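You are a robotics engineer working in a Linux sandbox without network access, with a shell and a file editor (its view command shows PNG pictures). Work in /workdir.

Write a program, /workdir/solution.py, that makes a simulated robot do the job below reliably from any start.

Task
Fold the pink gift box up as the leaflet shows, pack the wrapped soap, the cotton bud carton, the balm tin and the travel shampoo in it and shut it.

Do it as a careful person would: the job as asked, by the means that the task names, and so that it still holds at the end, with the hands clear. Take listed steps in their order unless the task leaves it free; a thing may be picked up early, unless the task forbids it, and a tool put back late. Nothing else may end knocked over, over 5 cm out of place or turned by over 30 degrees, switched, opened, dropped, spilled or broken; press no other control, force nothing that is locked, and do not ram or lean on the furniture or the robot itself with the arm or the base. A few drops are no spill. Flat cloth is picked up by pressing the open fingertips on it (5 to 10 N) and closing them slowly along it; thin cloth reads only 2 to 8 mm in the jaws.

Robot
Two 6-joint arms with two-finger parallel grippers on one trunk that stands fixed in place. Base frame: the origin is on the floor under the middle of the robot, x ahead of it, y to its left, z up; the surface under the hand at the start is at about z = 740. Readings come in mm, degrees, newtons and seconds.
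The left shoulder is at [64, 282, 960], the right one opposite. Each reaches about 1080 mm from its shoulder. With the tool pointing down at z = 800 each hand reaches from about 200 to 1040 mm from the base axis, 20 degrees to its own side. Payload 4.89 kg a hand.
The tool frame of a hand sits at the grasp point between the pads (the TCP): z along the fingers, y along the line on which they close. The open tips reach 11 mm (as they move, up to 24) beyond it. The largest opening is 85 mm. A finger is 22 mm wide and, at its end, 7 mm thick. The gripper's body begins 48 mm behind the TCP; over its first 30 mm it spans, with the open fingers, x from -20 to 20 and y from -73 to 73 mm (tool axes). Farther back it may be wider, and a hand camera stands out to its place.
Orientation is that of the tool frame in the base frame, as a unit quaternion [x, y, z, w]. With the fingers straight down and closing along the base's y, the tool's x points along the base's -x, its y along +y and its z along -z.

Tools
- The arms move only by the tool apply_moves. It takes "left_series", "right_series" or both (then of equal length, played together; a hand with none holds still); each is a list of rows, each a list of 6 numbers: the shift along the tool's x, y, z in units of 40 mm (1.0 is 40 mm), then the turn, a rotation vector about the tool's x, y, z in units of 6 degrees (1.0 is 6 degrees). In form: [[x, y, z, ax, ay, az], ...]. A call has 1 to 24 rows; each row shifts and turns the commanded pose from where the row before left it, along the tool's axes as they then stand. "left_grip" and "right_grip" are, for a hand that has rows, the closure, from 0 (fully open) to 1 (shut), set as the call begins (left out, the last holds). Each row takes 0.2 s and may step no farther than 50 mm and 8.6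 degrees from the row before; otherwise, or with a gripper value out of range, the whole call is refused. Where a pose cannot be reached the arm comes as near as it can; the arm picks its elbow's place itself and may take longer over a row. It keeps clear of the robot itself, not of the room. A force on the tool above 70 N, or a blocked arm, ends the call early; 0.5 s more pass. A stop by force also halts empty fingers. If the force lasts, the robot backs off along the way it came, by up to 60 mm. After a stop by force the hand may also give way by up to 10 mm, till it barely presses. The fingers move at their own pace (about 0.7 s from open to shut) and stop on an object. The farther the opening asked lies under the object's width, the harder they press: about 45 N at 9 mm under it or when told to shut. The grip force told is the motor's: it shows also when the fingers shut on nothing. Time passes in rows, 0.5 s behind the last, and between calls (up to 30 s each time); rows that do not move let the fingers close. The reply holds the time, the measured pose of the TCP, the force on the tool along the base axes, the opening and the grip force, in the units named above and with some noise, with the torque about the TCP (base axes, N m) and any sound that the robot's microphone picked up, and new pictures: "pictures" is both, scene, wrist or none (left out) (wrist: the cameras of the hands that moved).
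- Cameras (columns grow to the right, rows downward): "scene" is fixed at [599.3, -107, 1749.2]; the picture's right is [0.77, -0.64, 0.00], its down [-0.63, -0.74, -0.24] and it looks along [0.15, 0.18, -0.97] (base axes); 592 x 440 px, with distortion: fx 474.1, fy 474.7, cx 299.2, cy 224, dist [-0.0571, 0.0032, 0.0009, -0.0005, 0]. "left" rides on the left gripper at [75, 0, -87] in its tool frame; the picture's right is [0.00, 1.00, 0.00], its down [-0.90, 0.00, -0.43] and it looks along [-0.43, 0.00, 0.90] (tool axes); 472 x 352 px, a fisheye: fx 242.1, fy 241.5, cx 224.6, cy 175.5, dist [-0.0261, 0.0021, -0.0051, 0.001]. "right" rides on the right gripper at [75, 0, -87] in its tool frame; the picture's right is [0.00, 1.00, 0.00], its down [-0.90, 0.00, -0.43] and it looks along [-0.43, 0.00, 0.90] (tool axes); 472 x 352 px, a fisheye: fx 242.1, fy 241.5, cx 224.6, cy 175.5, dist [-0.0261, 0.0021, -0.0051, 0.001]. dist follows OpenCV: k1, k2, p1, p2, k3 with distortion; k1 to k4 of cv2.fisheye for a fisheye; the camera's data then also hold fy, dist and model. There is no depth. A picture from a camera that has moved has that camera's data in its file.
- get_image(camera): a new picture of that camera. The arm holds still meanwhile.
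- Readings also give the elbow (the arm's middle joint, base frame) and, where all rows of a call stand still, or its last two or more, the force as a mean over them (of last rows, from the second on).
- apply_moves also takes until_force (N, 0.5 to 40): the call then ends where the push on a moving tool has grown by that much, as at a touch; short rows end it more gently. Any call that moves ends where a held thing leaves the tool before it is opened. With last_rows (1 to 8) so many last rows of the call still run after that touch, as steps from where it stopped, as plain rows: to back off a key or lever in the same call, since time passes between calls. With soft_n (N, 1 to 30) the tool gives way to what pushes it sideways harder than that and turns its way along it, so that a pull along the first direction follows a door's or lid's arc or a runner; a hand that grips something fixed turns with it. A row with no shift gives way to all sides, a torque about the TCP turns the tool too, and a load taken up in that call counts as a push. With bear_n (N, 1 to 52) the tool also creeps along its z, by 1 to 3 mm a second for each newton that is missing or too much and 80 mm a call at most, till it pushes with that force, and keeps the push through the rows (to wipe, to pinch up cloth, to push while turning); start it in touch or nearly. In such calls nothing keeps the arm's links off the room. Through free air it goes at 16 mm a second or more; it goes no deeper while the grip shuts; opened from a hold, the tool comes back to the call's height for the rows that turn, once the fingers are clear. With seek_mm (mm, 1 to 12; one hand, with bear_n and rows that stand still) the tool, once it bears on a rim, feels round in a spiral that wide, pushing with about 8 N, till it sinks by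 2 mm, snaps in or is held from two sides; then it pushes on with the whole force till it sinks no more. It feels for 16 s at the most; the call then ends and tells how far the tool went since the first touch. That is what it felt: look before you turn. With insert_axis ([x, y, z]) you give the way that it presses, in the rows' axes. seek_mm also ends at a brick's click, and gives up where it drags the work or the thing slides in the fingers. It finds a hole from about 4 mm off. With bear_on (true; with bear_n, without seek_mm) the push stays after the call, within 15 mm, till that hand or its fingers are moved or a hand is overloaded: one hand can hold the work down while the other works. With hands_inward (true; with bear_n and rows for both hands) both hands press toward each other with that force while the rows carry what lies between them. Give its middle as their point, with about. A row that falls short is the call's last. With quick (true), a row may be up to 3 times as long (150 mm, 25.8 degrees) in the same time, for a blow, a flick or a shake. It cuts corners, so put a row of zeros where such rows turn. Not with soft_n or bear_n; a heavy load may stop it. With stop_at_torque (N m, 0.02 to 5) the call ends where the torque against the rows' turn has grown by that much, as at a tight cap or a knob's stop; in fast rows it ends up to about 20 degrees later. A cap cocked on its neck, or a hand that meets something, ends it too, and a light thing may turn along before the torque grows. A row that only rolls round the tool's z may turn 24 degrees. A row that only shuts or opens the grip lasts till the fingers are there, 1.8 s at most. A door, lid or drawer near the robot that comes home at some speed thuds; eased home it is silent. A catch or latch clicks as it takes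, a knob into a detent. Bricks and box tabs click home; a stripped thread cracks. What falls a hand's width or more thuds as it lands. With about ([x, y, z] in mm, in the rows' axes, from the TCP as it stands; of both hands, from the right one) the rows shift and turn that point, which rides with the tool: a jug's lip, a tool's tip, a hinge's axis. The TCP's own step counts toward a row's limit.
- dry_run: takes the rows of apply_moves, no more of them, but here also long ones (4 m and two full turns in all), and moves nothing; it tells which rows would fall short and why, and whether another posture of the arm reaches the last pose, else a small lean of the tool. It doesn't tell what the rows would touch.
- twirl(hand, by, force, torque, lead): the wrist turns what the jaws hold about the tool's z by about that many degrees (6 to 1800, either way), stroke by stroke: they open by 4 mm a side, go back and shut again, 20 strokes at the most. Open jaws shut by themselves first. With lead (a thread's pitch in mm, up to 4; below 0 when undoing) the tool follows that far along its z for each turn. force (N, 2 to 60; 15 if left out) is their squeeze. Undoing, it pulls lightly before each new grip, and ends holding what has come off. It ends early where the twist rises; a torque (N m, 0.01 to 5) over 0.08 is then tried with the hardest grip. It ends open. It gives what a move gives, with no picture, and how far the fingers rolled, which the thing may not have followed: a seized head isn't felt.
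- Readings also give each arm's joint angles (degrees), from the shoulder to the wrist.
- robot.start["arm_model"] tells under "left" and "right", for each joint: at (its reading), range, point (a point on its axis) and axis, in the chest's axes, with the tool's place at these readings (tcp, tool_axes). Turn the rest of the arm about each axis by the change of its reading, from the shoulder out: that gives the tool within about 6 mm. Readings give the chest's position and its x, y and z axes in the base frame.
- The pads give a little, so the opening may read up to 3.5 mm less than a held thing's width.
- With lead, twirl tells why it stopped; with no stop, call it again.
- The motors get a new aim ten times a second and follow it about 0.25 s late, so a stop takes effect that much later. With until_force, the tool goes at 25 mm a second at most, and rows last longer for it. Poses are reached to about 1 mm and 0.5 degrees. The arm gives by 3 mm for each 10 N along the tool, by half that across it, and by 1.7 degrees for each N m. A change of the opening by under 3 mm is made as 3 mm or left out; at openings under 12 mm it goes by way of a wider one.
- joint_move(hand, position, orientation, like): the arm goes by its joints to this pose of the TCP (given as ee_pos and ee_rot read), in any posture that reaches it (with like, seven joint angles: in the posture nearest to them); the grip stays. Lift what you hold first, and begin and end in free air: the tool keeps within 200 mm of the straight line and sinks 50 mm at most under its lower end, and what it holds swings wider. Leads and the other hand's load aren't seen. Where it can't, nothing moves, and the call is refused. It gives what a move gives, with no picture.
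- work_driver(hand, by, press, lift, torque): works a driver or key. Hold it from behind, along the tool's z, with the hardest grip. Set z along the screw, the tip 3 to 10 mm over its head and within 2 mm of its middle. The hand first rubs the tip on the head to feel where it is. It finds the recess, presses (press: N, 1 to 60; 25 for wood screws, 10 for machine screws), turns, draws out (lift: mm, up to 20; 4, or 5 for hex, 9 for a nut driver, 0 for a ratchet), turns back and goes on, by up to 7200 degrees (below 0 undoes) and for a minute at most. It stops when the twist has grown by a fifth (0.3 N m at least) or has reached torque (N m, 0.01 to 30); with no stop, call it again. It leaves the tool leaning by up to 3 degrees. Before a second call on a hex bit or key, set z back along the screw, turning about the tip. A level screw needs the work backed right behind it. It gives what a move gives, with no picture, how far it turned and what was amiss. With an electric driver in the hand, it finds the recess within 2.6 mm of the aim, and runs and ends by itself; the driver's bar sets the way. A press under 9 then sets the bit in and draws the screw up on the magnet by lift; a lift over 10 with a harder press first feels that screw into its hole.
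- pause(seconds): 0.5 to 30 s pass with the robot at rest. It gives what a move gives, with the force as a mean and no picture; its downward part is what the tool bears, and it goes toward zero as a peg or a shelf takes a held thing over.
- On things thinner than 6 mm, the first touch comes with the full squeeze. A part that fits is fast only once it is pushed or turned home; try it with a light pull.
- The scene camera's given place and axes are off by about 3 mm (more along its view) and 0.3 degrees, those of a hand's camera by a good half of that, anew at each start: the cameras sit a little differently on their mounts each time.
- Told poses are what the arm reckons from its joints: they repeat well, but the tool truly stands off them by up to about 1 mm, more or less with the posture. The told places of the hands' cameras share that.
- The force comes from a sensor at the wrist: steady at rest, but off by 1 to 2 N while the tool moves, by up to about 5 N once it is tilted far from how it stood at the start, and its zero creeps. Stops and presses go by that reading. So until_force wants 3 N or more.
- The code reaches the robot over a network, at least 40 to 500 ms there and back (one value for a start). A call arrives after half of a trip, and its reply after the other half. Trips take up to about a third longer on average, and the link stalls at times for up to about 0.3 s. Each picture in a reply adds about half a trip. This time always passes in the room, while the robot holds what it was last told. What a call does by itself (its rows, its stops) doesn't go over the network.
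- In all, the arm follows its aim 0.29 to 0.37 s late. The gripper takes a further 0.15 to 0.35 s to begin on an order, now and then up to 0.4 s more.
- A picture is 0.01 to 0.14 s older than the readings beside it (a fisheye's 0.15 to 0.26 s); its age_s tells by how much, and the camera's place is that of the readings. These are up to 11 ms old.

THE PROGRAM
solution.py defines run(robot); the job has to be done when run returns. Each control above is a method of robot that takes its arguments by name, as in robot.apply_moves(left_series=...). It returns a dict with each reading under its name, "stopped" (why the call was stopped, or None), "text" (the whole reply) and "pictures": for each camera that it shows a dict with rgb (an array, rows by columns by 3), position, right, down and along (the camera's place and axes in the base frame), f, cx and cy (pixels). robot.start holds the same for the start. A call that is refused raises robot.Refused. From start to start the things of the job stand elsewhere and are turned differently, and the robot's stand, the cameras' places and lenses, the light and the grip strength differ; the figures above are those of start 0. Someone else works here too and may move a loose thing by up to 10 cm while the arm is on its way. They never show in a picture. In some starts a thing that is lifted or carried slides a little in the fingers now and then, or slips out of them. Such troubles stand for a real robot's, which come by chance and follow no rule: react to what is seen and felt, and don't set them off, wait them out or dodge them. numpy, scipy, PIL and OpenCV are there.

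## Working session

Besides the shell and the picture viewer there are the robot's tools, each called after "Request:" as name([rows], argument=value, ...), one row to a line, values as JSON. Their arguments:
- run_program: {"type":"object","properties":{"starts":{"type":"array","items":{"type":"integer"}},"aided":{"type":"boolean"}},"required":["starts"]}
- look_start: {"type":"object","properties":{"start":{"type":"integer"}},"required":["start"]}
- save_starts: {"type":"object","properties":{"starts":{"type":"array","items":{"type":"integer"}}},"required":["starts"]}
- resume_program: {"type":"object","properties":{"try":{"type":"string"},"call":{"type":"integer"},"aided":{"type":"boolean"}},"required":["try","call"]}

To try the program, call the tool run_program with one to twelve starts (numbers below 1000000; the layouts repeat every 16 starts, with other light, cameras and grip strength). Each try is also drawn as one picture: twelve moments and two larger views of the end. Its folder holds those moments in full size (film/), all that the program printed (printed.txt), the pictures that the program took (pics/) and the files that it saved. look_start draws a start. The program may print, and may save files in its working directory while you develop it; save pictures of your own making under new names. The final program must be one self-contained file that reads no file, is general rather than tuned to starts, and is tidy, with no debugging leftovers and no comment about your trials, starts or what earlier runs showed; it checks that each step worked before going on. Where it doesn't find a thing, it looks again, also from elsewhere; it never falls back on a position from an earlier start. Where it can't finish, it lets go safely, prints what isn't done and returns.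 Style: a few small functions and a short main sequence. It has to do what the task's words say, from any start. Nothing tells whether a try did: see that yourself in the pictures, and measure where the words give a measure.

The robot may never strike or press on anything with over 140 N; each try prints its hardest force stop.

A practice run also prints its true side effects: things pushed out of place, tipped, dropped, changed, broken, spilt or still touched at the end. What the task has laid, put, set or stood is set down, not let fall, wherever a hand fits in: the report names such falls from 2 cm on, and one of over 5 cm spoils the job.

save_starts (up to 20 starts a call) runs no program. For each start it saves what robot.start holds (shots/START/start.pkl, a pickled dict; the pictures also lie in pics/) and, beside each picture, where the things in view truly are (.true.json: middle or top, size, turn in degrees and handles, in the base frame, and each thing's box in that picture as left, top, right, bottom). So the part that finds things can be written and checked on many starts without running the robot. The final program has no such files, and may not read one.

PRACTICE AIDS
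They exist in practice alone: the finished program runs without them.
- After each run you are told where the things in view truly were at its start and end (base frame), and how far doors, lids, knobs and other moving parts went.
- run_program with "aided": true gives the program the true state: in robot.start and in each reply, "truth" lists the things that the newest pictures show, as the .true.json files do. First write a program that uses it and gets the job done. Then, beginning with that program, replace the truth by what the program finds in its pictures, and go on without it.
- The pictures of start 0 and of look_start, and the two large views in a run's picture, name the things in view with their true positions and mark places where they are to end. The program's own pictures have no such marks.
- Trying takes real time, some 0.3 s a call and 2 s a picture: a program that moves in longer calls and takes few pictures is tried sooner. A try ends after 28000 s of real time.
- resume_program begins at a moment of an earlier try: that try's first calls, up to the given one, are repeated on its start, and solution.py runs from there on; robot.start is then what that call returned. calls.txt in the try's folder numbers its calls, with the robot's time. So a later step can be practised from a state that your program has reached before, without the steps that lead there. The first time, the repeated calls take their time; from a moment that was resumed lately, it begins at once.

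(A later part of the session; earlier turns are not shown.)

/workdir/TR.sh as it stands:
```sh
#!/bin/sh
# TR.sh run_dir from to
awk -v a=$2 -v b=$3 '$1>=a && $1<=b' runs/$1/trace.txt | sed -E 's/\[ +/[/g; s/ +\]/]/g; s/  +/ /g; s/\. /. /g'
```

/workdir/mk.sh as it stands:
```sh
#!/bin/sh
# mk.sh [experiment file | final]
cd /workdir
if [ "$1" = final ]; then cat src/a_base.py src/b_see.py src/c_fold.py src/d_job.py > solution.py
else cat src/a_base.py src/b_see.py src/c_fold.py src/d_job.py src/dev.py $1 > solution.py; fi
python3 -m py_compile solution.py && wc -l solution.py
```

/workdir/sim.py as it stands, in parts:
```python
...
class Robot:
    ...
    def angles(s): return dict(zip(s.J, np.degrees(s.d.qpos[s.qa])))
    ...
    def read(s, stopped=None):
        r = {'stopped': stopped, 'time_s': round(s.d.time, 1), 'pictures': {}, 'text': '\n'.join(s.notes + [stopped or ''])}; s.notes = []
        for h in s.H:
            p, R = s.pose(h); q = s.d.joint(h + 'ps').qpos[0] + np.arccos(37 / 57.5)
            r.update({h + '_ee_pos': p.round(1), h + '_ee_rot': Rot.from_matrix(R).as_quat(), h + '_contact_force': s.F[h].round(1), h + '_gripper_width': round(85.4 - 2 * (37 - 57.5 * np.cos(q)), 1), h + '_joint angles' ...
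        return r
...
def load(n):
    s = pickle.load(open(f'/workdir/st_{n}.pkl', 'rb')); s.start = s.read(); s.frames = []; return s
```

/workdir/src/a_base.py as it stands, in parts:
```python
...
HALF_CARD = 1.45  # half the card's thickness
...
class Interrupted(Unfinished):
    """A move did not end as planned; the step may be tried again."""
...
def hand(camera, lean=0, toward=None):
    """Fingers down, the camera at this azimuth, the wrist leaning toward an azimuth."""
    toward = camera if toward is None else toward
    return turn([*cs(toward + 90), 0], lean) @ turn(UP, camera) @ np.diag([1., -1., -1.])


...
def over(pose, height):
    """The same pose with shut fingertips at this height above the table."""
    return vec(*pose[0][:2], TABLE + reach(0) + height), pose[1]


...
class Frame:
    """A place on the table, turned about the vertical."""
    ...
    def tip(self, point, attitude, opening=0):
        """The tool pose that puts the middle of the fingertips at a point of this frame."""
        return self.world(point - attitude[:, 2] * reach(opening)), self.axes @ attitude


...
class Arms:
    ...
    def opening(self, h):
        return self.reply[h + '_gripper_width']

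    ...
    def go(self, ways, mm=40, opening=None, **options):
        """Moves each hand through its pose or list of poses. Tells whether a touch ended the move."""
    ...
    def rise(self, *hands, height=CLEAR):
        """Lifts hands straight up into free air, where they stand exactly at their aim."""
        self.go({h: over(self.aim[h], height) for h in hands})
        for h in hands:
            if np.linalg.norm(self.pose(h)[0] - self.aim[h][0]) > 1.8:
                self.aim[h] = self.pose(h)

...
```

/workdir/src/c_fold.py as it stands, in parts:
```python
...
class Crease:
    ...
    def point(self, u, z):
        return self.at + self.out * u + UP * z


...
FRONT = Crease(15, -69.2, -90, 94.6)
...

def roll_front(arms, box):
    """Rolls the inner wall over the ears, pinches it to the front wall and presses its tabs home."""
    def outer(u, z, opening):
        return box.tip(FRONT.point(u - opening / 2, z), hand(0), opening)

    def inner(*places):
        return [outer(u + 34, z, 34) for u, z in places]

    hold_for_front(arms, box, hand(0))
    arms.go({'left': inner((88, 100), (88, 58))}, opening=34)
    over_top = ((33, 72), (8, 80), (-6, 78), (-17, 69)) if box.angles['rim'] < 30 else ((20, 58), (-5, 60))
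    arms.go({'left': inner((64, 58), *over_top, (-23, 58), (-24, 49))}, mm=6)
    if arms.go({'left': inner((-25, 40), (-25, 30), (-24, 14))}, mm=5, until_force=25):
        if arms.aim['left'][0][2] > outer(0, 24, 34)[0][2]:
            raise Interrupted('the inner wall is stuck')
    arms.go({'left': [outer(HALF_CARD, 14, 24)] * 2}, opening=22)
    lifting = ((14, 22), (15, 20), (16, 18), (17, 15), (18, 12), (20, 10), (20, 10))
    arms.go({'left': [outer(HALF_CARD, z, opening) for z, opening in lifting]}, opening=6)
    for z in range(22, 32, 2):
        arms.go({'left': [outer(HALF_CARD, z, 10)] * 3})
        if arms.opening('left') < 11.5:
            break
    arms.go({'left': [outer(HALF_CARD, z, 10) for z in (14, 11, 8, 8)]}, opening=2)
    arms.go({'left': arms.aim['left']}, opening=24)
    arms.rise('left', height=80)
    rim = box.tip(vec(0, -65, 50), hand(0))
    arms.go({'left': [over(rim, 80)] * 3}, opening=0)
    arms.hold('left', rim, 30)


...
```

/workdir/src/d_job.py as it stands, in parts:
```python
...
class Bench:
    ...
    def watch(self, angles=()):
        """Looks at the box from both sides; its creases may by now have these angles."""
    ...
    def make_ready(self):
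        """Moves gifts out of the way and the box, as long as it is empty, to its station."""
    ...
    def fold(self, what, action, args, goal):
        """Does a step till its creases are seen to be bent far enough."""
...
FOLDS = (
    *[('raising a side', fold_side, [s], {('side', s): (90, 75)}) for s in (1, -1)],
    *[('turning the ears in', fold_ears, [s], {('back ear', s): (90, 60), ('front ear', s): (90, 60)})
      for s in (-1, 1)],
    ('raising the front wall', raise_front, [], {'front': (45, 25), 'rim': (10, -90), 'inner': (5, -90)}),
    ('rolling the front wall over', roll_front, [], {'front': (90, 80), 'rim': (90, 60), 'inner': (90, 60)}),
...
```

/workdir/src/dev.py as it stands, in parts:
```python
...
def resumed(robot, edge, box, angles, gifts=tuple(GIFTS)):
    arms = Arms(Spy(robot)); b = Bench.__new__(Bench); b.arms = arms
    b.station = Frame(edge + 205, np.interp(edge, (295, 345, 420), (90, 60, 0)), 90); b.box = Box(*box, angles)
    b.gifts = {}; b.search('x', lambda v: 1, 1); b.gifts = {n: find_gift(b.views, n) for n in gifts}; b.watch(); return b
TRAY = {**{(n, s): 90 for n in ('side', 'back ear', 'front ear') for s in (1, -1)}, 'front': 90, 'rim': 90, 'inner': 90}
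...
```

```bash
cd /workdir; grep -v "click\|force stops so far\|watch off\|base0\|base30" runs/039_start21/log.txt | sed -E 's/\[ +/[/g; s/ +\]/]/g; s/  +/ /g' | cut -c1-150; python3 - <<'E'
import pickle,glob,cv2,numpy as np
f=sorted(glob.glob('runs/039_start21/w*.pkl'))[-2]; d=pickle.load(open(f,'rb'))
cv2.imwrite('/tmp/a.png',np.hstack([p['rgb'][...,::-1] for p in d['pics'][:2]]))
E
```

```text
[15] > fetch wrapped soap
dropped wrapped soap {'name': 'wrapped soap', 'centre': [664.0, 33.0, 752.0], 'size': [62.0, 40.0, 19.0], 'yaw': -179.0, 'tilt': 0, 'foot_top_z': [743
[30] INTERRUPTED test slip ['fetch:1041', 'put_in:1226']
 [36] see wrappe base3 [0.5 4.8 -1.] (752.0, 0)
[36] > put_right wrapped soap 1
 [53] see wrappe base3 [-1.5 -2.2 0.] (752.0, 0)
 inside wrap[38 23 12 89 0]
[53] > fetch cotton bud carton
dropped cotton bud carton {'name': 'cotton bud carton', 'centre': [654.0, -29.0, 752.0], 'size': [76.0, 38.0, 18.0], 'yaw': 91.0, 'tilt': 0, 'foot_top
[69] INTERRUPTED test slip ['fetch:1041', 'put_in:1226']
 [75] see cotton base3 [-0.8 -3.3 -1.] (752.0, 0)
[75] > put_right cotton bud carton -1
 [95] see cotton base3 [0.7 5.9 -2.] (752.0, 0)
 inside wrap[38 23 12 89 0] cott[-23 33 12 1 0]
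[95] > fetch balm tin
dropped balm tin {'name': 'balm tin', 'centre': [691.0, 7.0, 752.0], 'size': [41.0, 41.0, 18.0], 'yaw': -122.0, 'tilt': 0, 'foot_top_z': [743.0, 761.0
[110] INTERRUPTED test slip ['fetch:1041', 'put_in:1226']
 [116] see balm t base3 [0.4 0.7 -0.] (752.0, 0)
[116] > put_right balm tin 1
 [133] see balm t base3 [-0.6 2.2 -0.] (752.0, 0)
 inside wrap[38 23 12 89 0] cott[-23 33 12 1 0] balm[37 -32 12 -33 0]
[133] > fetch travel shampoo
dropped travel shampoo {'name': 'travel shampoo', 'centre': [693.0, -14.0, 761.0], 'size': [34.0, 70.0, 19.0], 'yaw': -180.0, 'tilt': 16, 'foot_top_z'
[148] INTERRUPTED test slip ['fetch:1041', 'put_in:1226']
 [154] see travel base3 [4.4 22.3 0.] (761.0, 16)
[154] > put_right travel shampoo 1
[157] INTERRUPTED a finger met something beside the travel shampoo ['put_right:915', 'grasp:826']
 [163] see travel base3 [4.6 22.4 -2.1] (761.0, 16)
 inside wrap[38 23 12 -90 0] cott[-23 33 12 1 0] balm[37 -31 12 -33 0] trav[-15 -28 21 89 16]
[163] > shut
real 412s
```

View /tmp/a.png

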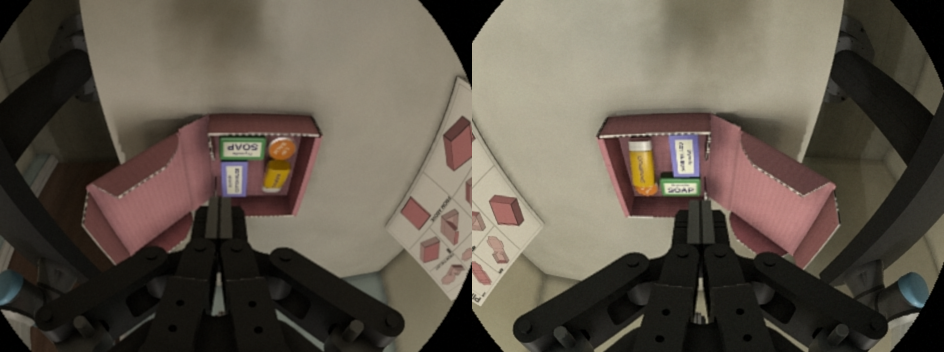

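```bash
cd /workdir && cat > x9.py <<'E'
def experiment(robot):
    b = resumed(robot, 448, (659, 1, 91), {**TRAY, 'front': 50, 'rim': 50, 'inner': 30})
    b.watch({'front': 90, 'rim': 90, 'inner': 90})
    b.fold(*FOLDS[5])
    home = b.station
    b.station = Frame(home.xy[0] + 50, -60, 90); b.make_ready()
    b.station = home; b.make_ready()
    b.fold(*FOLDS[6])
E
./mk.sh x9.py; sed -n 178,184p runs/021_start1/calls.txt | cut -c1-80
```

```text
1226 solution.py
178 335.2 s apply_moves
179 337.1 s apply_moves
180 338.2 s pause
181 338.3 s get_image
182 338.4 s get_image
183 338.9 s get_image
184 341.4 s apply_moves
```

Request:
resume_program(try="021_start1", call=180, aided=true)

```text
start 1: the program ran to its end; ended at 432 s after 63 calls; force stops 0; side effects: none; picture: runs/040_start1/film.png
truly, at the start (base frame, mm): pink gift box middle [762.0, 54.0, 741.0], turned 109.0 degrees; wrapped soap middle [646.0, 351.0, 749.0], turned -95.0 degrees; pink gift box inside top [760.0, 53.0, 743.0], turned 109.0 degrees; cotton bud carton middle [816.0, 398.0, 749.0], turned -90.0 degrees; balm tin middle [781.0, -297.0, 749.0], turned 160.0 degrees; travel shampoo middle [872.0, -137.0, 749.0], turned -43.0 degrees; pink gift box left lid wing middle [620.0, -93.0, 741.0], turned to 0.0 degrees (shut 90.0, open 0.0); pink gift box lid flap middle [515.0, -29.0, 741.0], turned to 0.0 degrees (shut 90.0, open 0.0); pink gift box lid middle [593.0, -3.0, 741.0], turned to 0.0 degrees (shut 90.0, open 0.0); pink gift box left back ear middle [709.0, -74.0, 741.0], turned to 0.0 degrees (shut 90.0, open 0.0); pink gift box right side middle [728.0, 153.0, 741.0], turned to 0.0 degrees (shut 90.0, open 0.0); pink gift box right back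 ear middle [642.0, 123.0, 741.0], turned to 0.0 degrees (shut 90.0, open 0.0); pink gift box back wall middle [675.0, 25.0, 741.0], turned to -0.0 degrees (shut 90.0, open 0.0); pink gift box right front ear middle [818.0, 183.0, 741.0], turned to -0.0 degrees (shut 90.0, open 0.0); pink gift box right lid wing middle [560.0, 85.0, 741.0], turned to 0.0 degrees (shut 90.0, open 0.0); pink gift box left side middle [795.0, -45.0, 741.0], turned to 0.0 degrees (shut 90.0, open 0.0)
truly, at the end (base frame, mm): pink gift box middle [661.0, 1.0, 742.0], turned 91.0 degrees; wrapped soap middle [646.0, 351.0, 749.0], turned -95.0 degrees; pink gift box inside top [659.0, 1.0, 743.0], turned 91.0 degrees; cotton bud carton middle [816.0, 398.0, 749.0], turned -90.0 degrees; balm tin middle [781.0, -297.0, 749.0], turned 160.0 degrees; travel shampoo middle [668.0, -240.0, 749.0], turned -44.0 degrees; pink gift box left side middle [662.0, -81.0, 764.0], turned to 90.3 degrees (shut 90.0, open 0.0); pink gift box right side middle [659.0, 82.0, 764.0], turned to 90.5 degrees (shut 90.0, open 0.0); pink gift box left back ear middle [598.0, -56.0, 764.0], turned to 94.2 degrees (shut 90.0, open 0.0); pink gift box right back ear middle [596.0, 56.0, 764.0], turned to 95.3 degrees (shut 90.0, open 0.0); pink gift box right front ear middle [727.0, 54.0, 764.0], turned to 87.7 degrees (shut 90.0, open 0.0); pink gift box left front ear middle [728.0, -51.0, 764.0], turned to 87.5 degrees (shut 90.0, open 0.0); pink gift box inner wall middle [737.0, 2.0, 796.0], turned to 40.8 degrees (shut 90.0, open 0.0); pink gift box left lid wing middle [481.0, -96.0, 742.0], turned to 0.0 degrees (shut 90.0, open 0.0); pink gift box right lid wing middle [478.0, 92.0, 742.0], turned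 to 0.0 degrees (shut 90.0, open 0.0); pink gift box back wall middle [569.0, -1.0, 742.0], turned to 0.1 degrees (shut 90.0, open 0.0)
truly, parts that move: pink gift box left lid wing turns from 90 (shut) to 0 (open) degrees: 0 at the start, 0 to 0 on the way, 0 at the end; pink gift box lid flap turns from 90 (shut) to 0 (open) degrees: 0 at the start, 0 to 0 on the way, -0 at the end; pink gift box lid turns from 90 (shut) to 0 (open) degrees: 0 at the start, -0.2 to 0 on the way, -0.1 at the end; pink gift box left back ear turns from 90 (shut) to 0 (open) degrees: 0 at the start, -56.8 to 160 on the way, 94.2 at the end; pink gift box right side turns from 90 (shut) to 0 (open) degrees: 0 at the start, 0 to 156 on the way, 90.5 at the end; pink gift box right back ear turns from 90 (shut) to 0 (open) degrees: 0 at the start, -63.6 to 161.3 on the way, 95.3 at the end; pink gift box back wall turns from 90 (shut) to 0 (open) degrees: -0 at the start, -0 to 1.1 on the way, 0.1 at the end; pink gift box right front ear turns from 90 (shut) to 0 (open) degrees: -0 at the start, -63.6 to 151.7 on the way, 87.7 at the end
Looking again: the inner wall is stuck
Looking again: the inner wall is stuck
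Looking again: the inner wall is stuck
```

```bash
cd /workdir; grep -v "click\|force stops so far" runs/040_start1/log.txt | sed -E 's/\[ +/[/g; s/ +\]/]/g; s/  +/ /g' | cut -c1-170; ./TR.sh 040_start1 22 32 | cut -c1-110; ./TR.sh 037_start21 148 166 | cut -c1-110
```

```text
[15] t=352 watch off[5.1 2.3 1.3] err[-2.9 1.3 0.3] be+=90/95 be-=90/94 fe+=90/88 fe-=90/88 s+=90/90 s-=90/90 inner=30/41
[21] t=356 watch off[5.4 1.8 1.1] err[-2.6 0.8 0.1] front=47/nan rim=55/nan inner=43/41
[21] > roll_front
[29] INTERRUPTED the inner wall is stuck ['roll_front:584']
[35] t=382 watch off[5.5 1.4 1.1] err[-2.5 0.4 0.1] front=32/41 rim=58/nan inner=44/41
[35] > roll_front
[43] INTERRUPTED the inner wall is stuck ['roll_front:584']
[49] t=407 watch off[4.8 0.9 0.9] err[-2.2 0.9 -0.1] front=34/42 rim=60/nan inner=42/41
[49] > roll_front
[57] INTERRUPTED the inner wall is stuck ['roll_front:584']
[63] t=431 watch off[5.6 1.4 1.1] err[-2.4 0.4 0.1] front=49/52 rim=62/nan inner=37/41
Traceback (most recent call last):
 File "solution.py", line 1178, in run
 try: experiment(robot)
 ~~~~~~~~~~^^^^^^^
 File "solution.py", line 1222, in experiment
 b.fold(*FOLDS[5])
 ~~~~~~^^^^^^^^^^^
 File "solution.py", line 1026, in fold
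 raise Unfinished(f'{what} did not work')
<run_path>.Unfinished: rolling the front wall over did not work

real 168s
22 360.9 roll_front:578>hold_for_front:557 L[16.4 -178.9 125.4] F[-0.6 0. 0.] w0.0 g32 R[-7.3 36.9 127.4] F[-1
23 362.1 hold:243>touch:235 L[16.4 -179. 125.5] F[-0.4 0.3 0.2] w0.0 g32 R[-7.3 36.6 61.] F[-0.9 -0.2 1.6] w0.
24 364.8 hold:243>touch:236 L[16.3 -178.9 125.5] F[-0.5 -0.2 0.3] w0.0 g31 R[-7.2 37.2 11.8] F[-1. -0.4 1.7] w
25 366.6 hold:243>touch:238 L[16.4 -178.9 125.5] F[-0.6 -0.2 0.3] w0.0 g31 R[-7.2 37.2 8.5] F[-0.5 -0.4 2.8] w
26 368.4 hold_for_front:558>hold:244 L[16.2 -178.5 125.9] F[-0.5 -0.1 0.2] w0.0 g31 R[-7.3 37.1 7.7] F[-0.7 4.
27 370.6 fold:1022>roll_front:579 L[15.7 -171. 58.4] F[-0.6 -0.8 0.6] w34.0 g0 R[-7.3 36.9 7.7] F[-0.7 4.6 31.
28 376.0 fold:1022>roll_front:581 L[15.5 -59.1 49.5] F[-0.3 0. 3.] w34.0 g0 R[-7.3 36.7 7.7] F[-0.6 3.6 31.] w
29 378.0 fold:1022>roll_front:582 L[15.4 -65. 42.3] F[-0.3 -0.4 4.] w35.3 g0 R[-7.3 36.7 7.7] F[-0.7 3.9 30.7]
30 379.7 watch:956>rise:228 L[15.4 -65.6 189.4] F[-0.5 -0.5 0.2] w34.4 g0 R[-6.7 37. 186.] F[-1.2 -0.1 1.2] w0
31 381.4 fold:1023>watch:958 L[131.8 49.7 188.] F[-1.1 -0.9 -0.5] w0.0 g32 R[-128.3 55.8 190.7] F[-1.4 0.3 1.8
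32 382.5 look:258>pause:181 L[131.7 49.8 188.1] F[-1.2 -1. -0.8] w0.0 g32 R[-128.4 55.7 190.6] F[-1.2 0.4 1.9]
148 294.6 roll_front:575>hold_for_front:554 L[15.1 -180.7 124.8] F[0.2 0.4 -0.1] w0.0 g30 R[-8.3 36.6 127.2] F
149 295.7 hold:240>touch:232 L[15.3 -180.9 124.7] F[0.4 0.7 0.] w0.0 g30 R[-7.9 36.4 60.7] F[-0.2 -0.5 -0.2] w
150 298.4 hold:240>touch:233 L[15.4 -181. 124.7] F[0.5 0.5 0.] w0.0 g31 R[-8.1 37. 12.1] F[-1.1 0. 0.] w0.0 g3
151 300.2 hold:240>touch:235 L[15.4 -180.9 124.7] F[0.5 0.7 0.3] w0.0 g30 R[-8.1 37. 7.9] F[-0.3 0.4 1.2] w0.0
152 301.9 hold_for_front:555>hold:241 L[16.5 -180.4 125.3] F[0.8 0.4 0.3] w0.0 g31 R[-7. 36.8 6.8] F[-2.4 5.2 
153 303.2 fold:986>roll_front:576 L[15.2 -172.6 58.5] F[0.6 0.4 0.5] w34.0 g0 R[-8. 36.7 6.8] F[-2.2 4.9 31.8]
154 308.7 fold:986>roll_front:578 L[15.9 -61.2 60.5] F[0.7 -1.2 4.7] w34.4 g0 R[-7.8 36.5 6.8] F[-2. 4.2 31.9]
155 309.9 fold:986>roll_front:578 L[15.7 -59.2 51.1] F[0.4 -0.6 4.3] w34.0 g0 R[-7.8 37.5 6.8] F[-2. 3.9 31.8]
156 312.2 fold:986>roll_front:579 L[15.6 -58.5 16.1] F[0.6 1.9 3.7] w34.4 g1 R[-7.7 37.4 6.8] F[-1.8 3.9 31.7]
157 313.9 fold:986>roll_front:582 L[15.9 -58. 14.1] F[0.3 -6.4 -0.1] w23.6 g7 R[-7.7 37.4 6.8] F[-1.9 4.4 31.8
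158 316.1 fold:986>roll_front:584 L[16. -65. 18.3] F[0.6 -6.5 -5.4] w9.6 g16 R[-7.6 37.5 7.1] F[-1.6 4.9 32.7]
159 317.4 fold:986>roll_front:586 L[16.3 -64.9 19.4] F[1.1 -6.1 -7.] w9.6 g16 R[-7.5 37.6 7.3] F[-1.7 5.5 33.4
160 318.9 fold:986>roll_front:589 L[16.2 -66.2 16.] F[3.8 -1.3 13.5] w9.6 g16 R[-7.5 36.6 6.8] F[-1.3 3.8 31.1
161 320.6 fold:986>roll_front:590 L[16.4 -66.8 16.1] F[0.4 0.4 0.1] w23.6 g0 R[-7.5 36.5 6.8] F[-1.4 4.1 31.7]
162 321.7 roll_front:591>rise:225 L[16.3 -62.6 79.8] F[0.5 0.3 -0.1] w23.6 g0 R[-7.5 37.5 6.8] F[-1. 4.1 31.5]
163 323.0 fold:986>roll_front:593 L[1. -61.7 79.6] F[0.7 -0.2 0.2] w0.0 g31 R[-7.5 37.4 6.8] F[-1.3 4. 31.7] w
164 324.0 hold:240>touch:232 L[1.1 -61.7 79.6] F[0.7 -0.1 0.1] w0.0 g32 R[-7.4 37.4 6.8] F[-1.4 3.9 31.6] w0.0
165 325.7 hold:240>touch:233 L[0.7 -61.6 56.3] F[0.7 0.4 0.3] w0.0 g32 R[-7.4 37.3 6.8] F[-0.9 3.8 31.5] w0.0 
166 327.9 hold:240>touch:235 L[0.6 -62.6 48.8] F[0.1 -0.6 2.] w0.0 g31 R[-7.4 37.3 6.8] F[-0.8 3.7 31.5] w0.0 
```

```bash
cd /workdir && python3 - <<'E'
p='src/c_fold.py'; s=open(p).read()
old=s[s.index("    arms.go({'left': inner((88, 100), (88, 58))}, opening=34)"):s.index("    if arms.go({'left': inner((-25, 40)")]
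new='''    if box.angles['rim'] < 30:
        arms.go({'left': inner((88, 100), (88, 58))}, opening=34)
        arms.go({'left': inner((64, 58), (33, 72), (8, 80), (-6, 78), (-17, 69), (-23, 58), (-24, 49))}, mm=6)
    else:
        catch_front(arms, box)
'''
s=s.replace(old,new)
s=s.replace('''def roll_front(''','''def catch_front(arms, box):
    """Leaning jaws push a half-rolled front wall upright and close in over its inner wall."""
    high, low, upright = (box.tip(FRONT.point(u, z), hand(0, 28, -90), 58) for u, z in ((22, 110), (22, 37), (-10, 38)))
    arms.go({'left': [high, low]}, mm=15, opening=58)
    arms.go({'left': upright}, mm=6)
    arms.go({'left': [upright] * 2}, opening=34)


def roll_front(''')
open(p,'w').write(s)
E
./mk.sh x9.py
```

```text
1236 solution.py
```

Request:
resume_program(try="021_start1", call=180, aided=true)

```text
start 1: the program ran to its end; ended at 372 s after 28 calls; force stops 0; side effects: none; picture: runs/041_start1/film.png
truly, at the start (base frame, mm): pink gift box middle [762.0, 54.0, 741.0], turned 109.0 degrees; wrapped soap middle [646.0, 351.0, 749.0], turned -95.0 degrees; pink gift box inside top [760.0, 53.0, 743.0], turned 109.0 degrees; cotton bud carton middle [816.0, 398.0, 749.0], turned -90.0 degrees; balm tin middle [781.0, -297.0, 749.0], turned 160.0 degrees; travel shampoo middle [872.0, -137.0, 749.0], turned -43.0 degrees; pink gift box left lid wing middle [620.0, -93.0, 741.0], turned to 0.0 degrees (shut 90.0, open 0.0); pink gift box lid flap middle [515.0, -29.0, 741.0], turned to 0.0 degrees (shut 90.0, open 0.0); pink gift box lid middle [593.0, -3.0, 741.0], turned to 0.0 degrees (shut 90.0, open 0.0); pink gift box left back ear middle [709.0, -74.0, 741.0], turned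 to 0.0 degrees (shut 90.0, open 0.0); pink gift box right side middle [728.0, 153.0, 741.0], turned to 0.0 degrees (shut 90.0, open 0.0); pink gift box right back ear middle [642.0, 123.0, 741.0], turned to 0.0 degrees (shut 90.0, open 0.0); pink gift box back wall middle [675.0, 25.0, 741.0], turned to -0.0 degrees (shut 90.0, open 0.0); pink gift box right front ear middle [818.0, 183.0, 741.0], turned to -0.0 degrees (shut 90.0, open 0.0); pink gift box right lid wing middle [560.0, 85.0, 741.0], turned to 0.0 degrees (shut 90.0, open 0.0); pink gift box left side middle [795.0, -45.0, 741.0], turned to 0.0 degrees (shut 90.0, open 0.0)
truly, at the end (base frame, mm): pink gift box middle [661.0, 1.0, 742.0], turned 91.0 degrees; wrapped soap middle [646.0, 351.0, 749.0], turned -95.0 degrees; pink gift box inside top [659.0, 1.0, 743.0], turned 91.0 degrees; cotton bud carton middle [816.0, 398.0, 749.0], turned -90.0 degrees; balm tin middle [781.0, -297.0, 749.0], turned 160.0 degrees; travel shampoo middle [668.0, -240.0, 749.0], turned -44.0 degrees; pink gift box left back ear middle [598.0, -56.0, 764.0], turned to 94.3 degrees (shut 90.0, open 0.0); pink gift box inner wall middle [739.0, 2.0, 795.0], turned to 40.8 degrees (shut 90.0, open 0.0); pink gift box right back ear middle [597.0, 56.0, 764.0], turned to 95.3 degrees (shut 90.0, open 0.0); pink gift box back wall middle [569.0, 0.0, 742.0], turned to 0.1 degrees (shut 90.0, open 0.0); pink gift box left side middle [662.0, -80.0, 764.0], turned to 90.5 degrees (shut 90.0, open 0.0); pink gift box wall top middle [758.0, 3.0, 779.0], turned to 54.2 degrees (shut 90.0, open 0.0); pink gift box right side middle [660.0, 82.0, 764.0], turned to 90.5 degrees (shut 90.0, open 0.0); pink gift box front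 wall middle [745.0, 2.0, 759.0], turned to 49.8 degrees (shut 90.0, open 0.0); pink gift box right front ear middle [727.0, 55.0, 764.0], turned to 87.5 degrees (shut 90.0, open 0.0); pink gift box left front ear middle [729.0, -51.0, 764.0], turned to 87.6 degrees (shut 90.0, open 0.0)
truly, parts that move: pink gift box left lid wing turns from 90 (shut) to 0 (open) degrees: 0 at the start, 0 to 0 on the way, 0 at the end; pink gift box lid flap turns from 90 (shut) to 0 (open) degrees: 0 at the start, 0 to 0 on the way, -0 at the end; pink gift box lid turns from 90 (shut) to 0 (open) degrees: 0 at the start, -0.2 to 0 on the way, -0.2 at the end; pink gift box left back ear turns from 90 (shut) to 0 (open) degrees: 0 at the start, 0 to 94.3 on the way, 94.3 at the end; pink gift box right side turns from 90 (shut) to 0 (open) degrees: 0 at the start, 0 to 90.5 on the way, 90.5 at the end; pink gift box right back ear turns from 90 (shut) to 0 (open) degrees: 0 at the start, 0 to 95.3 on the way, 95.3 at the end; pink gift box back wall turns from 90 (shut) to 0 (open) degrees: -0 at the start, -0 to 0.2 on the way, 0.1 at the end; pink gift box right front ear turns from 90 (shut) to 0 (open) degrees: -0 at the start, -0 to 87.5 on the way, 87.5 at the end
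Looking again: a hand could not reach its place
```

```bash
cd /workdir; grep -v "click\|force stops so far" runs/041_start1/log.txt | sed -E 's/\[ +/[/g; s/ +\]/]/g; s/  +/ /g' | cut -c1-300 | tail -12; ./TR.sh 041_start1 26 32 | cut -c1-150
```

```text
 r = f(self, *a, **k)
 File "solution.py", line 966, in watch
 arms.rise(*HANDS, height=190)
 ~~~~~~~~~^^^^^^^^^^^^^^^^^^^^
 File "solution.py", line 228, in rise
 self.go({h: over(self.aim[h], height) for h in hands})
 ~~~~~~~^^^^^^^^^^^^^^^^^^^^^^^^^^^^^^^^^^^^^^^^^^^^^^^
 File "solution.py", line 223, in go
 raise Interrupted(stop or 'a hand could not reach its place')
<run_path>.Interrupted: a hand could not reach its place

real 59s
26 368.4 hold_for_front:558>hold:244 L[15.3 -178. 126.2] F[-1. -0.5 0.7] w0.0 g31 R[-7.8 37.6 7.7] F[-3.6 5.7 31.1] w0.0 g29 
27 371.3 roll_front:591>catch_front:573 L[15.9 -93.3 111.1] F[0.5 -1.3 0.6] w58.0 g0 R[-7.7 37.4 7.7] F[-3.4 4.9 31.] w0.0 g29 
28 372.4 watch:966>rise:228 L[17.5 -92.7 126.9] F[-0.1 -1.3 -0.2] w58.4 g0 R[-8.1 38.2 70.4] F[-1.5 0.2 1.2] w0.0 g30 
```

```bash
cd /workdir && grep "note" runs/041_start1/log.txt | cut -c1-330; python3 - <<'E'
import numpy as np
# reach of the left arm for a tool leaning outward (wrist at +x), from the arm model
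def need(tip,lean,w=19+242):
    a=np.radians(lean); wrist=np.array(tip)+w*np.array([np.sin(a),0,np.cos(a)]); z=np.array([np.sin(a),0,np.cos(a)])
    d=wrist[:2]-(60,420); r=np.hypot(*d); az=np.arctan2(d[1],d[0])+np.arcsin(134/r)
    n=np.array([-np.sin(az),np.cos(az),0]); e=np.cross(n,z); e/=np.linalg.norm(e)
    w1=wrist-100*e*np.sign(e[0]); rad=(w1[:2]-(60,420))@(np.cos(az),np.sin(az))
    return np.hypot(rad,w1[2]-960)
for lean in (28,24,20):
    print(lean,[round(need((x,y,740+z),lean)) for x,y,z in ((752,17,110),(752,17,75),(752,17,37),(752,45,75),(752,45,37))])
E
```

```text
   [27] note: left hand out of reach, approached as far as the arm can: row 6 (row 6: joint 3 at its end (1 is at the shoulder); short by 5.0 mm and 3.0 degrees)
   [28] note: left hand out of reach, approached as far as the arm can: row 2 (row 2: joint 3 at its end (1 is at the shoulder); short by 18.0 mm and 0.0 degrees)
28 [826, 820, 815, 808, 803]
24 [809, 803, 798, 791, 785]
20 [792, 786, 780, 773, 768]
```

```bash
cd /workdir && python3 - <<'E'
p='src/c_fold.py'; s=open(p).read()
s=s.replace('''    high, low, upright = (box.tip(FRONT.point(u, z), hand(0, 28, -90), 58) for u, z in ((22, 110), (22, 37), (-10, 38)))
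''','''    high, low, upright = (box.tip(FRONT.point(u, z), hand(0, 24, -90), 58)
                          for u, z in ((21, 100), (21, 37), (-11, 38)))
''')
open(p,'w').write(s)
p='src/a_base.py'; s=open(p).read()
s=s.replace('''        """Lifts hands straight up into free air, where they stand exactly at their aim."""
        self.go({h: over(self.aim[h], height) for h in hands})
''','''        """Lifts hands straight up, as far as each can, into free air, where they stand exactly at their aim."""
        try:
            self.go({h: over(self.aim[h], height) for h in hands})
        except Interrupted:
            for h in hands:
                with suppress(Interrupted):
                    self.go({h: over(self.aim[h], height)})
''')
open(p,'w').write(s)
E
./mk.sh x9.py
```

```text
1242 solution.py
```

Request:
resume_program(try="021_start1", call=180, aided=true)

```text
start 1: the program ran to its end; ended at 460 s after 80 calls; force stops 0; side effects: none; picture: runs/042_start1/film.png
truly, at the start (base frame, mm): pink gift box middle [762.0, 54.0, 741.0], turned 109.0 degrees; wrapped soap middle [646.0, 351.0, 749.0], turned -95.0 degrees; pink gift box inside top [760.0, 53.0, 743.0], turned 109.0 degrees; cotton bud carton middle [816.0, 398.0, 749.0], turned -90.0 degrees; balm tin middle [781.0, -297.0, 749.0], turned 160.0 degrees; travel shampoo middle [872.0, -137.0, 749.0], turned -43.0 degrees; pink gift box left lid wing middle [620.0, -93.0, 741.0], turned to 0.0 degrees (shut 90.0, open 0.0); pink gift box lid flap middle [515.0, -29.0, 741.0], turned to 0.0 degrees (shut 90.0, open 0.0); pink gift box lid middle [593.0, -3.0, 741.0], turned to 0.0 degrees (shut 90.0, open 0.0); pink gift box left back ear middle [709.0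, -74.0, 741.0], turned to 0.0 degrees (shut 90.0, open 0.0); pink gift box right side middle [728.0, 153.0, 741.0], turned to 0.0 degrees (shut 90.0, open 0.0); pink gift box right back ear middle [642.0, 123.0, 741.0], turned to 0.0 degrees (shut 90.0, open 0.0); pink gift box back wall middle [675.0, 25.0, 741.0], turned to -0.0 degrees (shut 90.0, open 0.0); pink gift box right front ear middle [818.0, 183.0, 741.0], turned to -0.0 degrees (shut 90.0, open 0.0); pink gift box right lid wing middle [560.0, 85.0, 741.0], turned to 0.0 degrees (shut 90.0, open 0.0); pink gift box left side middle [795.0, -45.0, 741.0], turned to 0.0 degrees (shut 90.0, open 0.0)
truly, at the end (base frame, mm): pink gift box middle [678.0, -8.0, 741.0], turned 88.0 degrees; wrapped soap middle [646.0, 351.0, 749.0], turned -95.0 degrees; pink gift box inside top [676.0, -8.0, 743.0], turned 88.0 degrees; cotton bud carton middle [816.0, 398.0, 749.0], turned -90.0 degrees; balm tin middle [781.0, -297.0, 749.0], turned 160.0 degrees; travel shampoo middle [668.0, -240.0, 749.0], turned -44.0 degrees; pink gift box left side middle [676.0, -89.0, 764.0], turned to 90.6 degrees (shut 90.0, open 0.0); pink gift box right side middle [680.0, 73.0, 764.0], turned to 90.6 degrees (shut 90.0, open 0.0); pink gift box right back ear middle [616.0, 50.0, 764.0], turned to 94.9 degrees (shut 90.0, open 0.0); pink gift box left back ear middle [613.0, -62.0, 764.0], turned to 93.8 degrees (shut 90.0, open 0.0); pink gift box right lid wing middle [501.0, 91.0, 755.0], turned to 0.0 degrees (shut 90.0, open 0.0); pink gift box left lid wing middle [495.0, -97.0, 755.0], turned to 0.0 degrees (shut 90.0, open 0.0); pink gift box left front ear middle [744.0, -63.0, 764.0], turned to 87.2 degrees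 (shut 90.0, open 0.0); pink gift box right front ear middle [747.0, 43.0, 764.0], turned to 87.0 degrees (shut 90.0, open 0.0); pink gift box back wall middle [587.0, -5.0, 744.0], turned to 7.2 degrees (shut 90.0, open 0.0); pink gift box inner wall middle [768.0, -11.0, 793.0], turned to 66.3 degrees (shut 90.0, open 0.0)
truly, parts that move: pink gift box left lid wing turns from 90 (shut) to 0 (open) degrees: 0 at the start, 0 to 0 on the way, 0 at the end; pink gift box lid flap turns from 90 (shut) to 0 (open) degrees: 0 at the start, 0 to 0 on the way, -0 at the end; pink gift box lid turns from 90 (shut) to 0 (open) degrees: 0 at the start, -0.6 to 0 on the way, -0.6 at the end; pink gift box left back ear turns from 90 (shut) to 0 (open) degrees: 0 at the start, 0 to 94.3 on the way, 93.8 at the end; pink gift box right side turns from 90 (shut) to 0 (open) degrees: 0 at the start, 0 to 90.6 on the way, 90.6 at the end; pink gift box right back ear turns from 90 (shut) to 0 (open) degrees: 0 at the start, 0 to 95.3 on the way, 94.9 at the end; pink gift box back wall turns from 90 (shut) to 0 (open) degrees: -0 at the start, -0 to 25.7 on the way, 7.2 at the end; pink gift box right front ear turns from 90 (shut) to 0 (open) degrees: -0 at the start, -0 to 89 on the way, 87 at the end
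Looking again: a finger found nothing to press on
Looking again: a hand could not reach its place
Looking again: the inner wall is stuck
```

```bash
cd /workdir && grep -v "click\|force stops so far" runs/042_start1/log.txt | sed -E 's/\[ +/[/g; s/ +\]/]/g; s/  +/ /g' | cut -c1-170 | sed -n 2,12p; ./TR.sh 042_start1 27 46 | sed -E 's/ R\[.*//' | cut -c1-100
```

```text
[21] t=356 watch off[4.9 1.4 1.] err[-3.1 0.4 -0.] front=46/nan rim=57/nan inner=40/41
[21] > roll_front
[44] INTERRUPTED a finger found nothing to press on ['roll_front:613', 'hold:248', 'touch:244']
[51] t=408 watch off[20.3 -6.8 -1.3] err[-4.7 1.2 0.7] front=38/52 rim=54/nan inner=43/66 back=0/7
[51] > roll_front
 [57] note: left hand out of reach, approached as far as the arm can: row 6 (row 6: joint 3 at its end (1 is at the shoulder); short by 13.0 mm and 4.0 degrees)
[57] INTERRUPTED a hand could not reach its place ['roll_front:597', 'catch_front:579', 'go:223']
 [58] note: left hand out of reach, approached as far as the arm can: row 2 (row 2: joint 3 at its end (1 is at the shoulder); short by 19.0 mm and 0.0 degrees)
 [59] note: left hand out of reach, approached as far as the arm can: row 1 (row 1: joint 3 at its end (1 is at the shoulder); short by 25.0 mm and 0.0 degrees)
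[65] t=431 watch off[18.7 -6.6 -1.2] err[-6.3 1.4 0.8] front=38/52 rim=24/nan inner=72/66
[65] > roll_front
27 371.9 roll_front:597>catch_front:579 L[16.2 -86.3 37.8] F[-0.3 -0.6 0.4] w58.4 g0
28 373.9 roll_front:597>catch_front:580 L[15.7 -55.1 38.3] F[-0.1 -4. 0.2] w58.4 g1
29 376.1 roll_front:597>catch_front:581 L[16.5 -59.6 35.7] F[2.3 -14.7 -0.1] w42.8 g35
30 378.9 fold:1038>roll_front:598 L[15.4 -62.2 27.] F[4.7 -0.4 20.6] w42.4 g34
31 380.0 fold:1038>roll_front:601 L[16.7 -59.6 27.2] F[3.2 -7. 18.9] w42.4 g34
32 382.1 fold:1038>roll_front:603 L[16.3 -61. 26.8] F[1.3 3.8 9.3] w42.4 g34
33 383.4 fold:1038>roll_front:605 L[16.3 -61.2 26.8] F[0.3 2.6 5.4] w42.4 g33
34 384.8 fold:1038>roll_front:605 L[16.2 -61.3 26.9] F[-0.5 1.7 2.3] w42.4 g33
35 386.1 fold:1038>roll_front:605 L[16.2 -61.4 26.9] F[-0.5 0.9 -3.8] w42.4 g33
36 387.4 fold:1038>roll_front:605 L[16.2 -61.7 28.4] F[-0.4 1.3 -5.4] w42.4 g33
37 388.8 fold:1038>roll_front:605 L[16.3 -60.8 30.] F[-1.1 1.7 -5.5] w42.4 g33
38 390.3 fold:1038>roll_front:608 L[16.3 -61.1 26.5] F[3.9 9.3 29.6] w42.0 g33
39 392.1 fold:1038>roll_front:609 L[16.2 -61.1 26.5] F[-0.1 2.3 0.6] w42.0 g32
40 393.5 roll_front:610>rise:229 L[15.6 -55.4 77.3] F[-2.3 9.7 -12.9] w42.0 g32
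41 394.9 fold:1038>roll_front:612 L[5. -64.6 85.9] F[8.8 4.9 -7.5] w42.4 g32
42 395.8 hold:248>touch:240 L[15.8 -52.1 86.] F[8.1 5.2 -7.2] w42.4 g33
43 397.5 hold:248>touch:241 L[15.9 -56. 65.7] F[7.9 -2.3 -1.2] w42.4 g32
44 400.5 hold:248>touch:243 L[16.1 -53.6 49.2] F[7.3 -2.4 -0.1] w42.4 g33
45 403.1 fold:1038>let_go:258 L[15.8 -51.2 54.4] F[-1.1 -1.1 0.1] w53.1 g1
46 404.8 watch:972>rise:229 L[12.8 -46. 197.4] F[-1. -0.7 0.4] w52.7 g0
```

```bash
cd /workdir && python3 - <<'E'
p='src/c_fold.py'; s=open(p).read()
old=s[s.index("    high, low, upright = "):s.index("def roll_front(")]
new='''    high, low, upright = (box.tip(FRONT.point(u, z), hand(0, 24, -90), 42)
                          for u, z in ((26, 85), (26, 35), (-10, 38)))
    arms.go({'left': [high, low]}, mm=15, opening=42)
    arms.go({'left': upright}, mm=6)
    arms.go({'left': [upright] * 2}, opening=34)
    if arms.opening('left') > 37:
        raise Interrupted('a finger slipped off the inner wall')


'''
s=s.replace(old,new)
s=s.replace('''            break
    arms.go({'left': [outer(HALF_CARD, z, 10) for z in (14, 11, 8, 8)]}''','''            break
    if arms.opening('left') > 16:
        raise Interrupted('the inner wall did not come up against the front wall')
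    arms.go({'left': [outer(HALF_CARD, z, 10) for z in (14, 11, 8, 8)]}''')
open(p,'w').write(s)
E
./mk.sh x9.py
```

```text
1246 solution.py
```

Request:
resume_program(try="021_start1", call=180, aided=true)

```text
start 1: the program ran to its end; ended at 649 s after 229 calls; force stops 0; side effects: none; picture: runs/043_start1/film.png
truly, at the start (base frame, mm): pink gift box middle [762.0, 54.0, 741.0], turned 109.0 degrees; wrapped soap middle [646.0, 351.0, 749.0], turned -95.0 degrees; pink gift box inside top [760.0, 53.0, 743.0], turned 109.0 degrees; cotton bud carton middle [816.0, 398.0, 749.0], turned -90.0 degrees; balm tin middle [781.0, -297.0, 749.0], turned 160.0 degrees; travel shampoo middle [872.0, -137.0, 749.0], turned -43.0 degrees; pink gift box left lid wing middle [620.0, -93.0, 741.0], turned to 0.0 degrees (shut 90.0, open 0.0); pink gift box lid flap middle [515.0, -29.0, 741.0], turned to 0.0 degrees (shut 90.0, open 0.0); pink gift box lid middle [593.0, -3.0, 741.0], turned to 0.0 degrees (shut 90.0, open 0.0); pink gift box left back ear middle [709.0, -74.0, 741.0], turned to 0.0 degrees (shut 90.0, open 0.0); pink gift box right side middle [728.0, 153.0, 741.0], turned to 0.0 degrees (shut 90.0, open 0.0); pink gift box right back ear middle [642.0, 123.0, 741.0], turned to 0.0 degrees (shut 90.0, open 0.0); pink gift box back wall middle [675.0, 25.0, 741.0], turned to -0.0 degrees (shut 90.0, open 0.0); pink gift box right front ear middle [818.0, 183.0, 741.0], turned to -0.0 degrees (shut 90.0, open 0.0); pink gift box right lid wing middle [560.0, 85.0, 741.0], turned to 0.0 degrees (shut 90.0, open 0.0); pink gift box left side middle [795.0, -45.0, 741.0], turned to 0.0 degrees (shut 90.0, open 0.0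)
truly, at the end (base frame, mm): pink gift box middle [661.0, 2.0, 742.0], turned 91.0 degrees; wrapped soap middle [646.0, 351.0, 749.0], turned -95.0 degrees; pink gift box inside top [659.0, 2.0, 743.0], turned 91.0 degrees; cotton bud carton middle [816.0, 398.0, 749.0], turned -90.0 degrees; balm tin middle [781.0, -297.0, 749.0], turned 160.0 degrees; travel shampoo middle [661.0, -294.0, 749.0], turned -44.0 degrees; pink gift box left side middle [663.0, -79.0, 764.0], turned to 90.5 degrees (shut 90.0, open 0.0); pink gift box left back ear middle [598.0, -56.0, 764.0], turned to 94.2 degrees (shut 90.0, open 0.0); pink gift box right side middle [659.0, 83.0, 764.0], turned to 90.5 degrees (shut 90.0, open 0.0); pink gift box right back ear middle [596.0, 56.0, 764.0], turned to 95.3 degrees (shut 90.0, open 0.0); pink gift box wall top middle [727.0, 3.0, 786.0], turned to 94.9 degrees (shut 90.0, open 0.0); pink gift box left lid wing middle [482.0, -96.0, 742.0], turned to 0.0 degrees (shut 90.0, open 0.0); pink gift box back wall middle [569.0, 0.0, 742.0], turned to 0.0 degrees (shut 90.0, open 0.0); pink gift box right lid wing middle [478.0, 91.0, 742.0], turned to 0.0 degrees (shut 90.0, open 0.0); pink gift box inner wall middle [723.0, 3.0, 764.0], turned to 84.1 degrees (shut 90.0, open 0.0); pink gift box front wall middle [730.0, 3.0, 764.0], turned to 89.4 degrees (shut 90.0, open 0.0)
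truly, parts that move: pink gift box left lid wing turns from 90 (shut) to 0 (open) degrees: 0 at the start, 0 to 0 on the way, 0 at the end; pink gift box lid flap turns from 90 (shut) to 0 (open) degrees: 0 at the start, 0 to 0 on the way, -0 at the end; pink gift box lid turns from 90 (shut) to 0 (open) degrees: 0 at the start, -0.2 to 0 on the way, -0 at the end; pink gift box left back ear turns from 90 (shut) to 0 (open) degrees: 0 at the start, 0 to 94.3 on the way, 94.2 at the end; pink gift box right side turns from 90 (shut) to 0 (open) degrees: 0 at the start, 0 to 90.6 on the way, 90.5 at the end; pink gift box right back ear turns from 90 (shut) to 0 (open) degrees: 0 at the start, 0 to 95.3 on the way, 95.3 at the end; pink gift box back wall turns from 90 (shut) to 0 (open) degrees: -0 at the start, -0 to 2 on the way, 0 at the end; pink gift box right front ear turns from 90 (shut) to 0 (open) degrees: -0 at the start, -0 to 90.1 on the way, 89.6 at the end
```

```bash
cd /workdir; grep -v "click\|force stops so far\|> drag" runs/043_start1/log.txt | sed -E 's/\[ +/[/g; s/ +\]/]/g; s/  +/ /g' | cut -c1-100 | sed -n 3,14p; grep -E "drag:" runs/043_start1/trace.txt | head -4 | sed -E 's/\[ +/[/g; s/ +\]/]/g; s/  +/ /g'
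```

```text
[21] > roll_front
[47] t=401 watch off[6.2 2.5 1.4] err[-1.8 0.5 0.4] front=89/89 rim=93/95 inner=93/84
[47] > park travel shampoo
 [50] see travel base0 [-3.2 -5.7 -1.] (749.0, 1)
[60] t=420 watch off[-43.8 62.2 1.4] err[-1.8 0.2 0.4]
[60] > park travel shampoo
 [63] see travel base0 [-3.5 -5.5 -1.] (749.0, 1)
[73] t=438 watch off[-43.9 62.9 1.5] err[-1.9 0.9 0.5]
[73] > park travel shampoo
 [76] see travel base0 [-3.7 -6.2 -1.] (749.0, 1)
[86] t=455 watch off[-43.9 62.6 1.5] err[-1.9 0.6 0.5]
[86] > park travel shampoo
```

```bash
cd /workdir && ./TR.sh 043_start1 48 54 | sed -E 's/ L\[.* R\[/ R[/'; ./TR.sh 043_start1 61 67 | sed -E 's/ L\[.* R\[/ R[/'; tail -4 runs/043_start1/log.txt | cut -c1-200; grep -n "def parking" -A 8 src/d_job.py
```

```text
48 404.1 park:1007>slide:825 R[-246.5 4. 100.2] F[0.5 0.2 -0.1] w0.0 g28 
49 405.2 look:263>pause:181 R[-246.4 4.1 100.2] F[0.4 0.1 -0.1] w0.0 g28 
51 406.2 park:1007>slide:827 R[-247.2 1.5 64.9] F[0.1 0.1 0.9] w0.0 g28 
52 412.1 park:1007>slide:828 R[-247.1 0.3 19.3] F[-0.1 0.6 0.8] w0.0 g28 STOP
53 414.4 park:1007>slide:831 R[-300.8 8.9 19.1] F[1.3 -0.3 4.7] w0.0 g28 
54 415.9 slide:832>rise:229 R[-300.8 9.5 150.] F[0.1 0.3 -0.1] w0.0 g28 
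61 423.0 park:1007>slide:825 R[-246. 4.1 99.7] F[0.6 0.7 -0.1] w0.0 g28 
62 424.1 look:263>pause:181 R[-246. 4.2 99.7] F[0.3 0.3 0.1] w0.0 g28 
64 425.3 park:1007>slide:827 R[-300.6 11.5 64.6] F[0.3 0.4 0.1] w0.0 g28 
65 431.1 park:1007>slide:828 R[-301. 10.6 19.5] F[0.2 0.1 0.2] w0.0 g28 STOP
66 432.2 park:1007>slide:831 R[-301.1 9.5 19.4] F[0. 2. 5.3] w0.0 g28 
67 433.8 slide:832>rise:229 R[-301.2 9.8 149.8] F[0.3 0.5 -0.2] w0.0 g28 
    raise Unfinished('the box could not be brought to the edge of the table')
<run_path>.Unfinished: the box could not be brought to the edge of the table

real 493s
246:    def parking(self, name):
247-        """The nearest free spot for a gift that is in the way."""
248-        x = self.station.xy[0] - 205
249-        spots = np.array([(x + dx, y) for dx in range(80, 361, 20) for y in range(-360, 361, 20)], float)
250-        others = [np.linalg.norm(spots - place.xy, axis=1) for other, place in self.gifts.items() if other != name]
251-        lack = np.maximum(65 - room(self.box, self.station, spots), 110 - np.min(others + [110 + 0 * spots[:, 0]], axis=0))
252-        return spots[np.argmin(np.linalg.norm(spots - self.gifts[name].xy, axis=1) + 30 * np.maximum(lack, 0))]
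253-
254-    def park(self, name):
```

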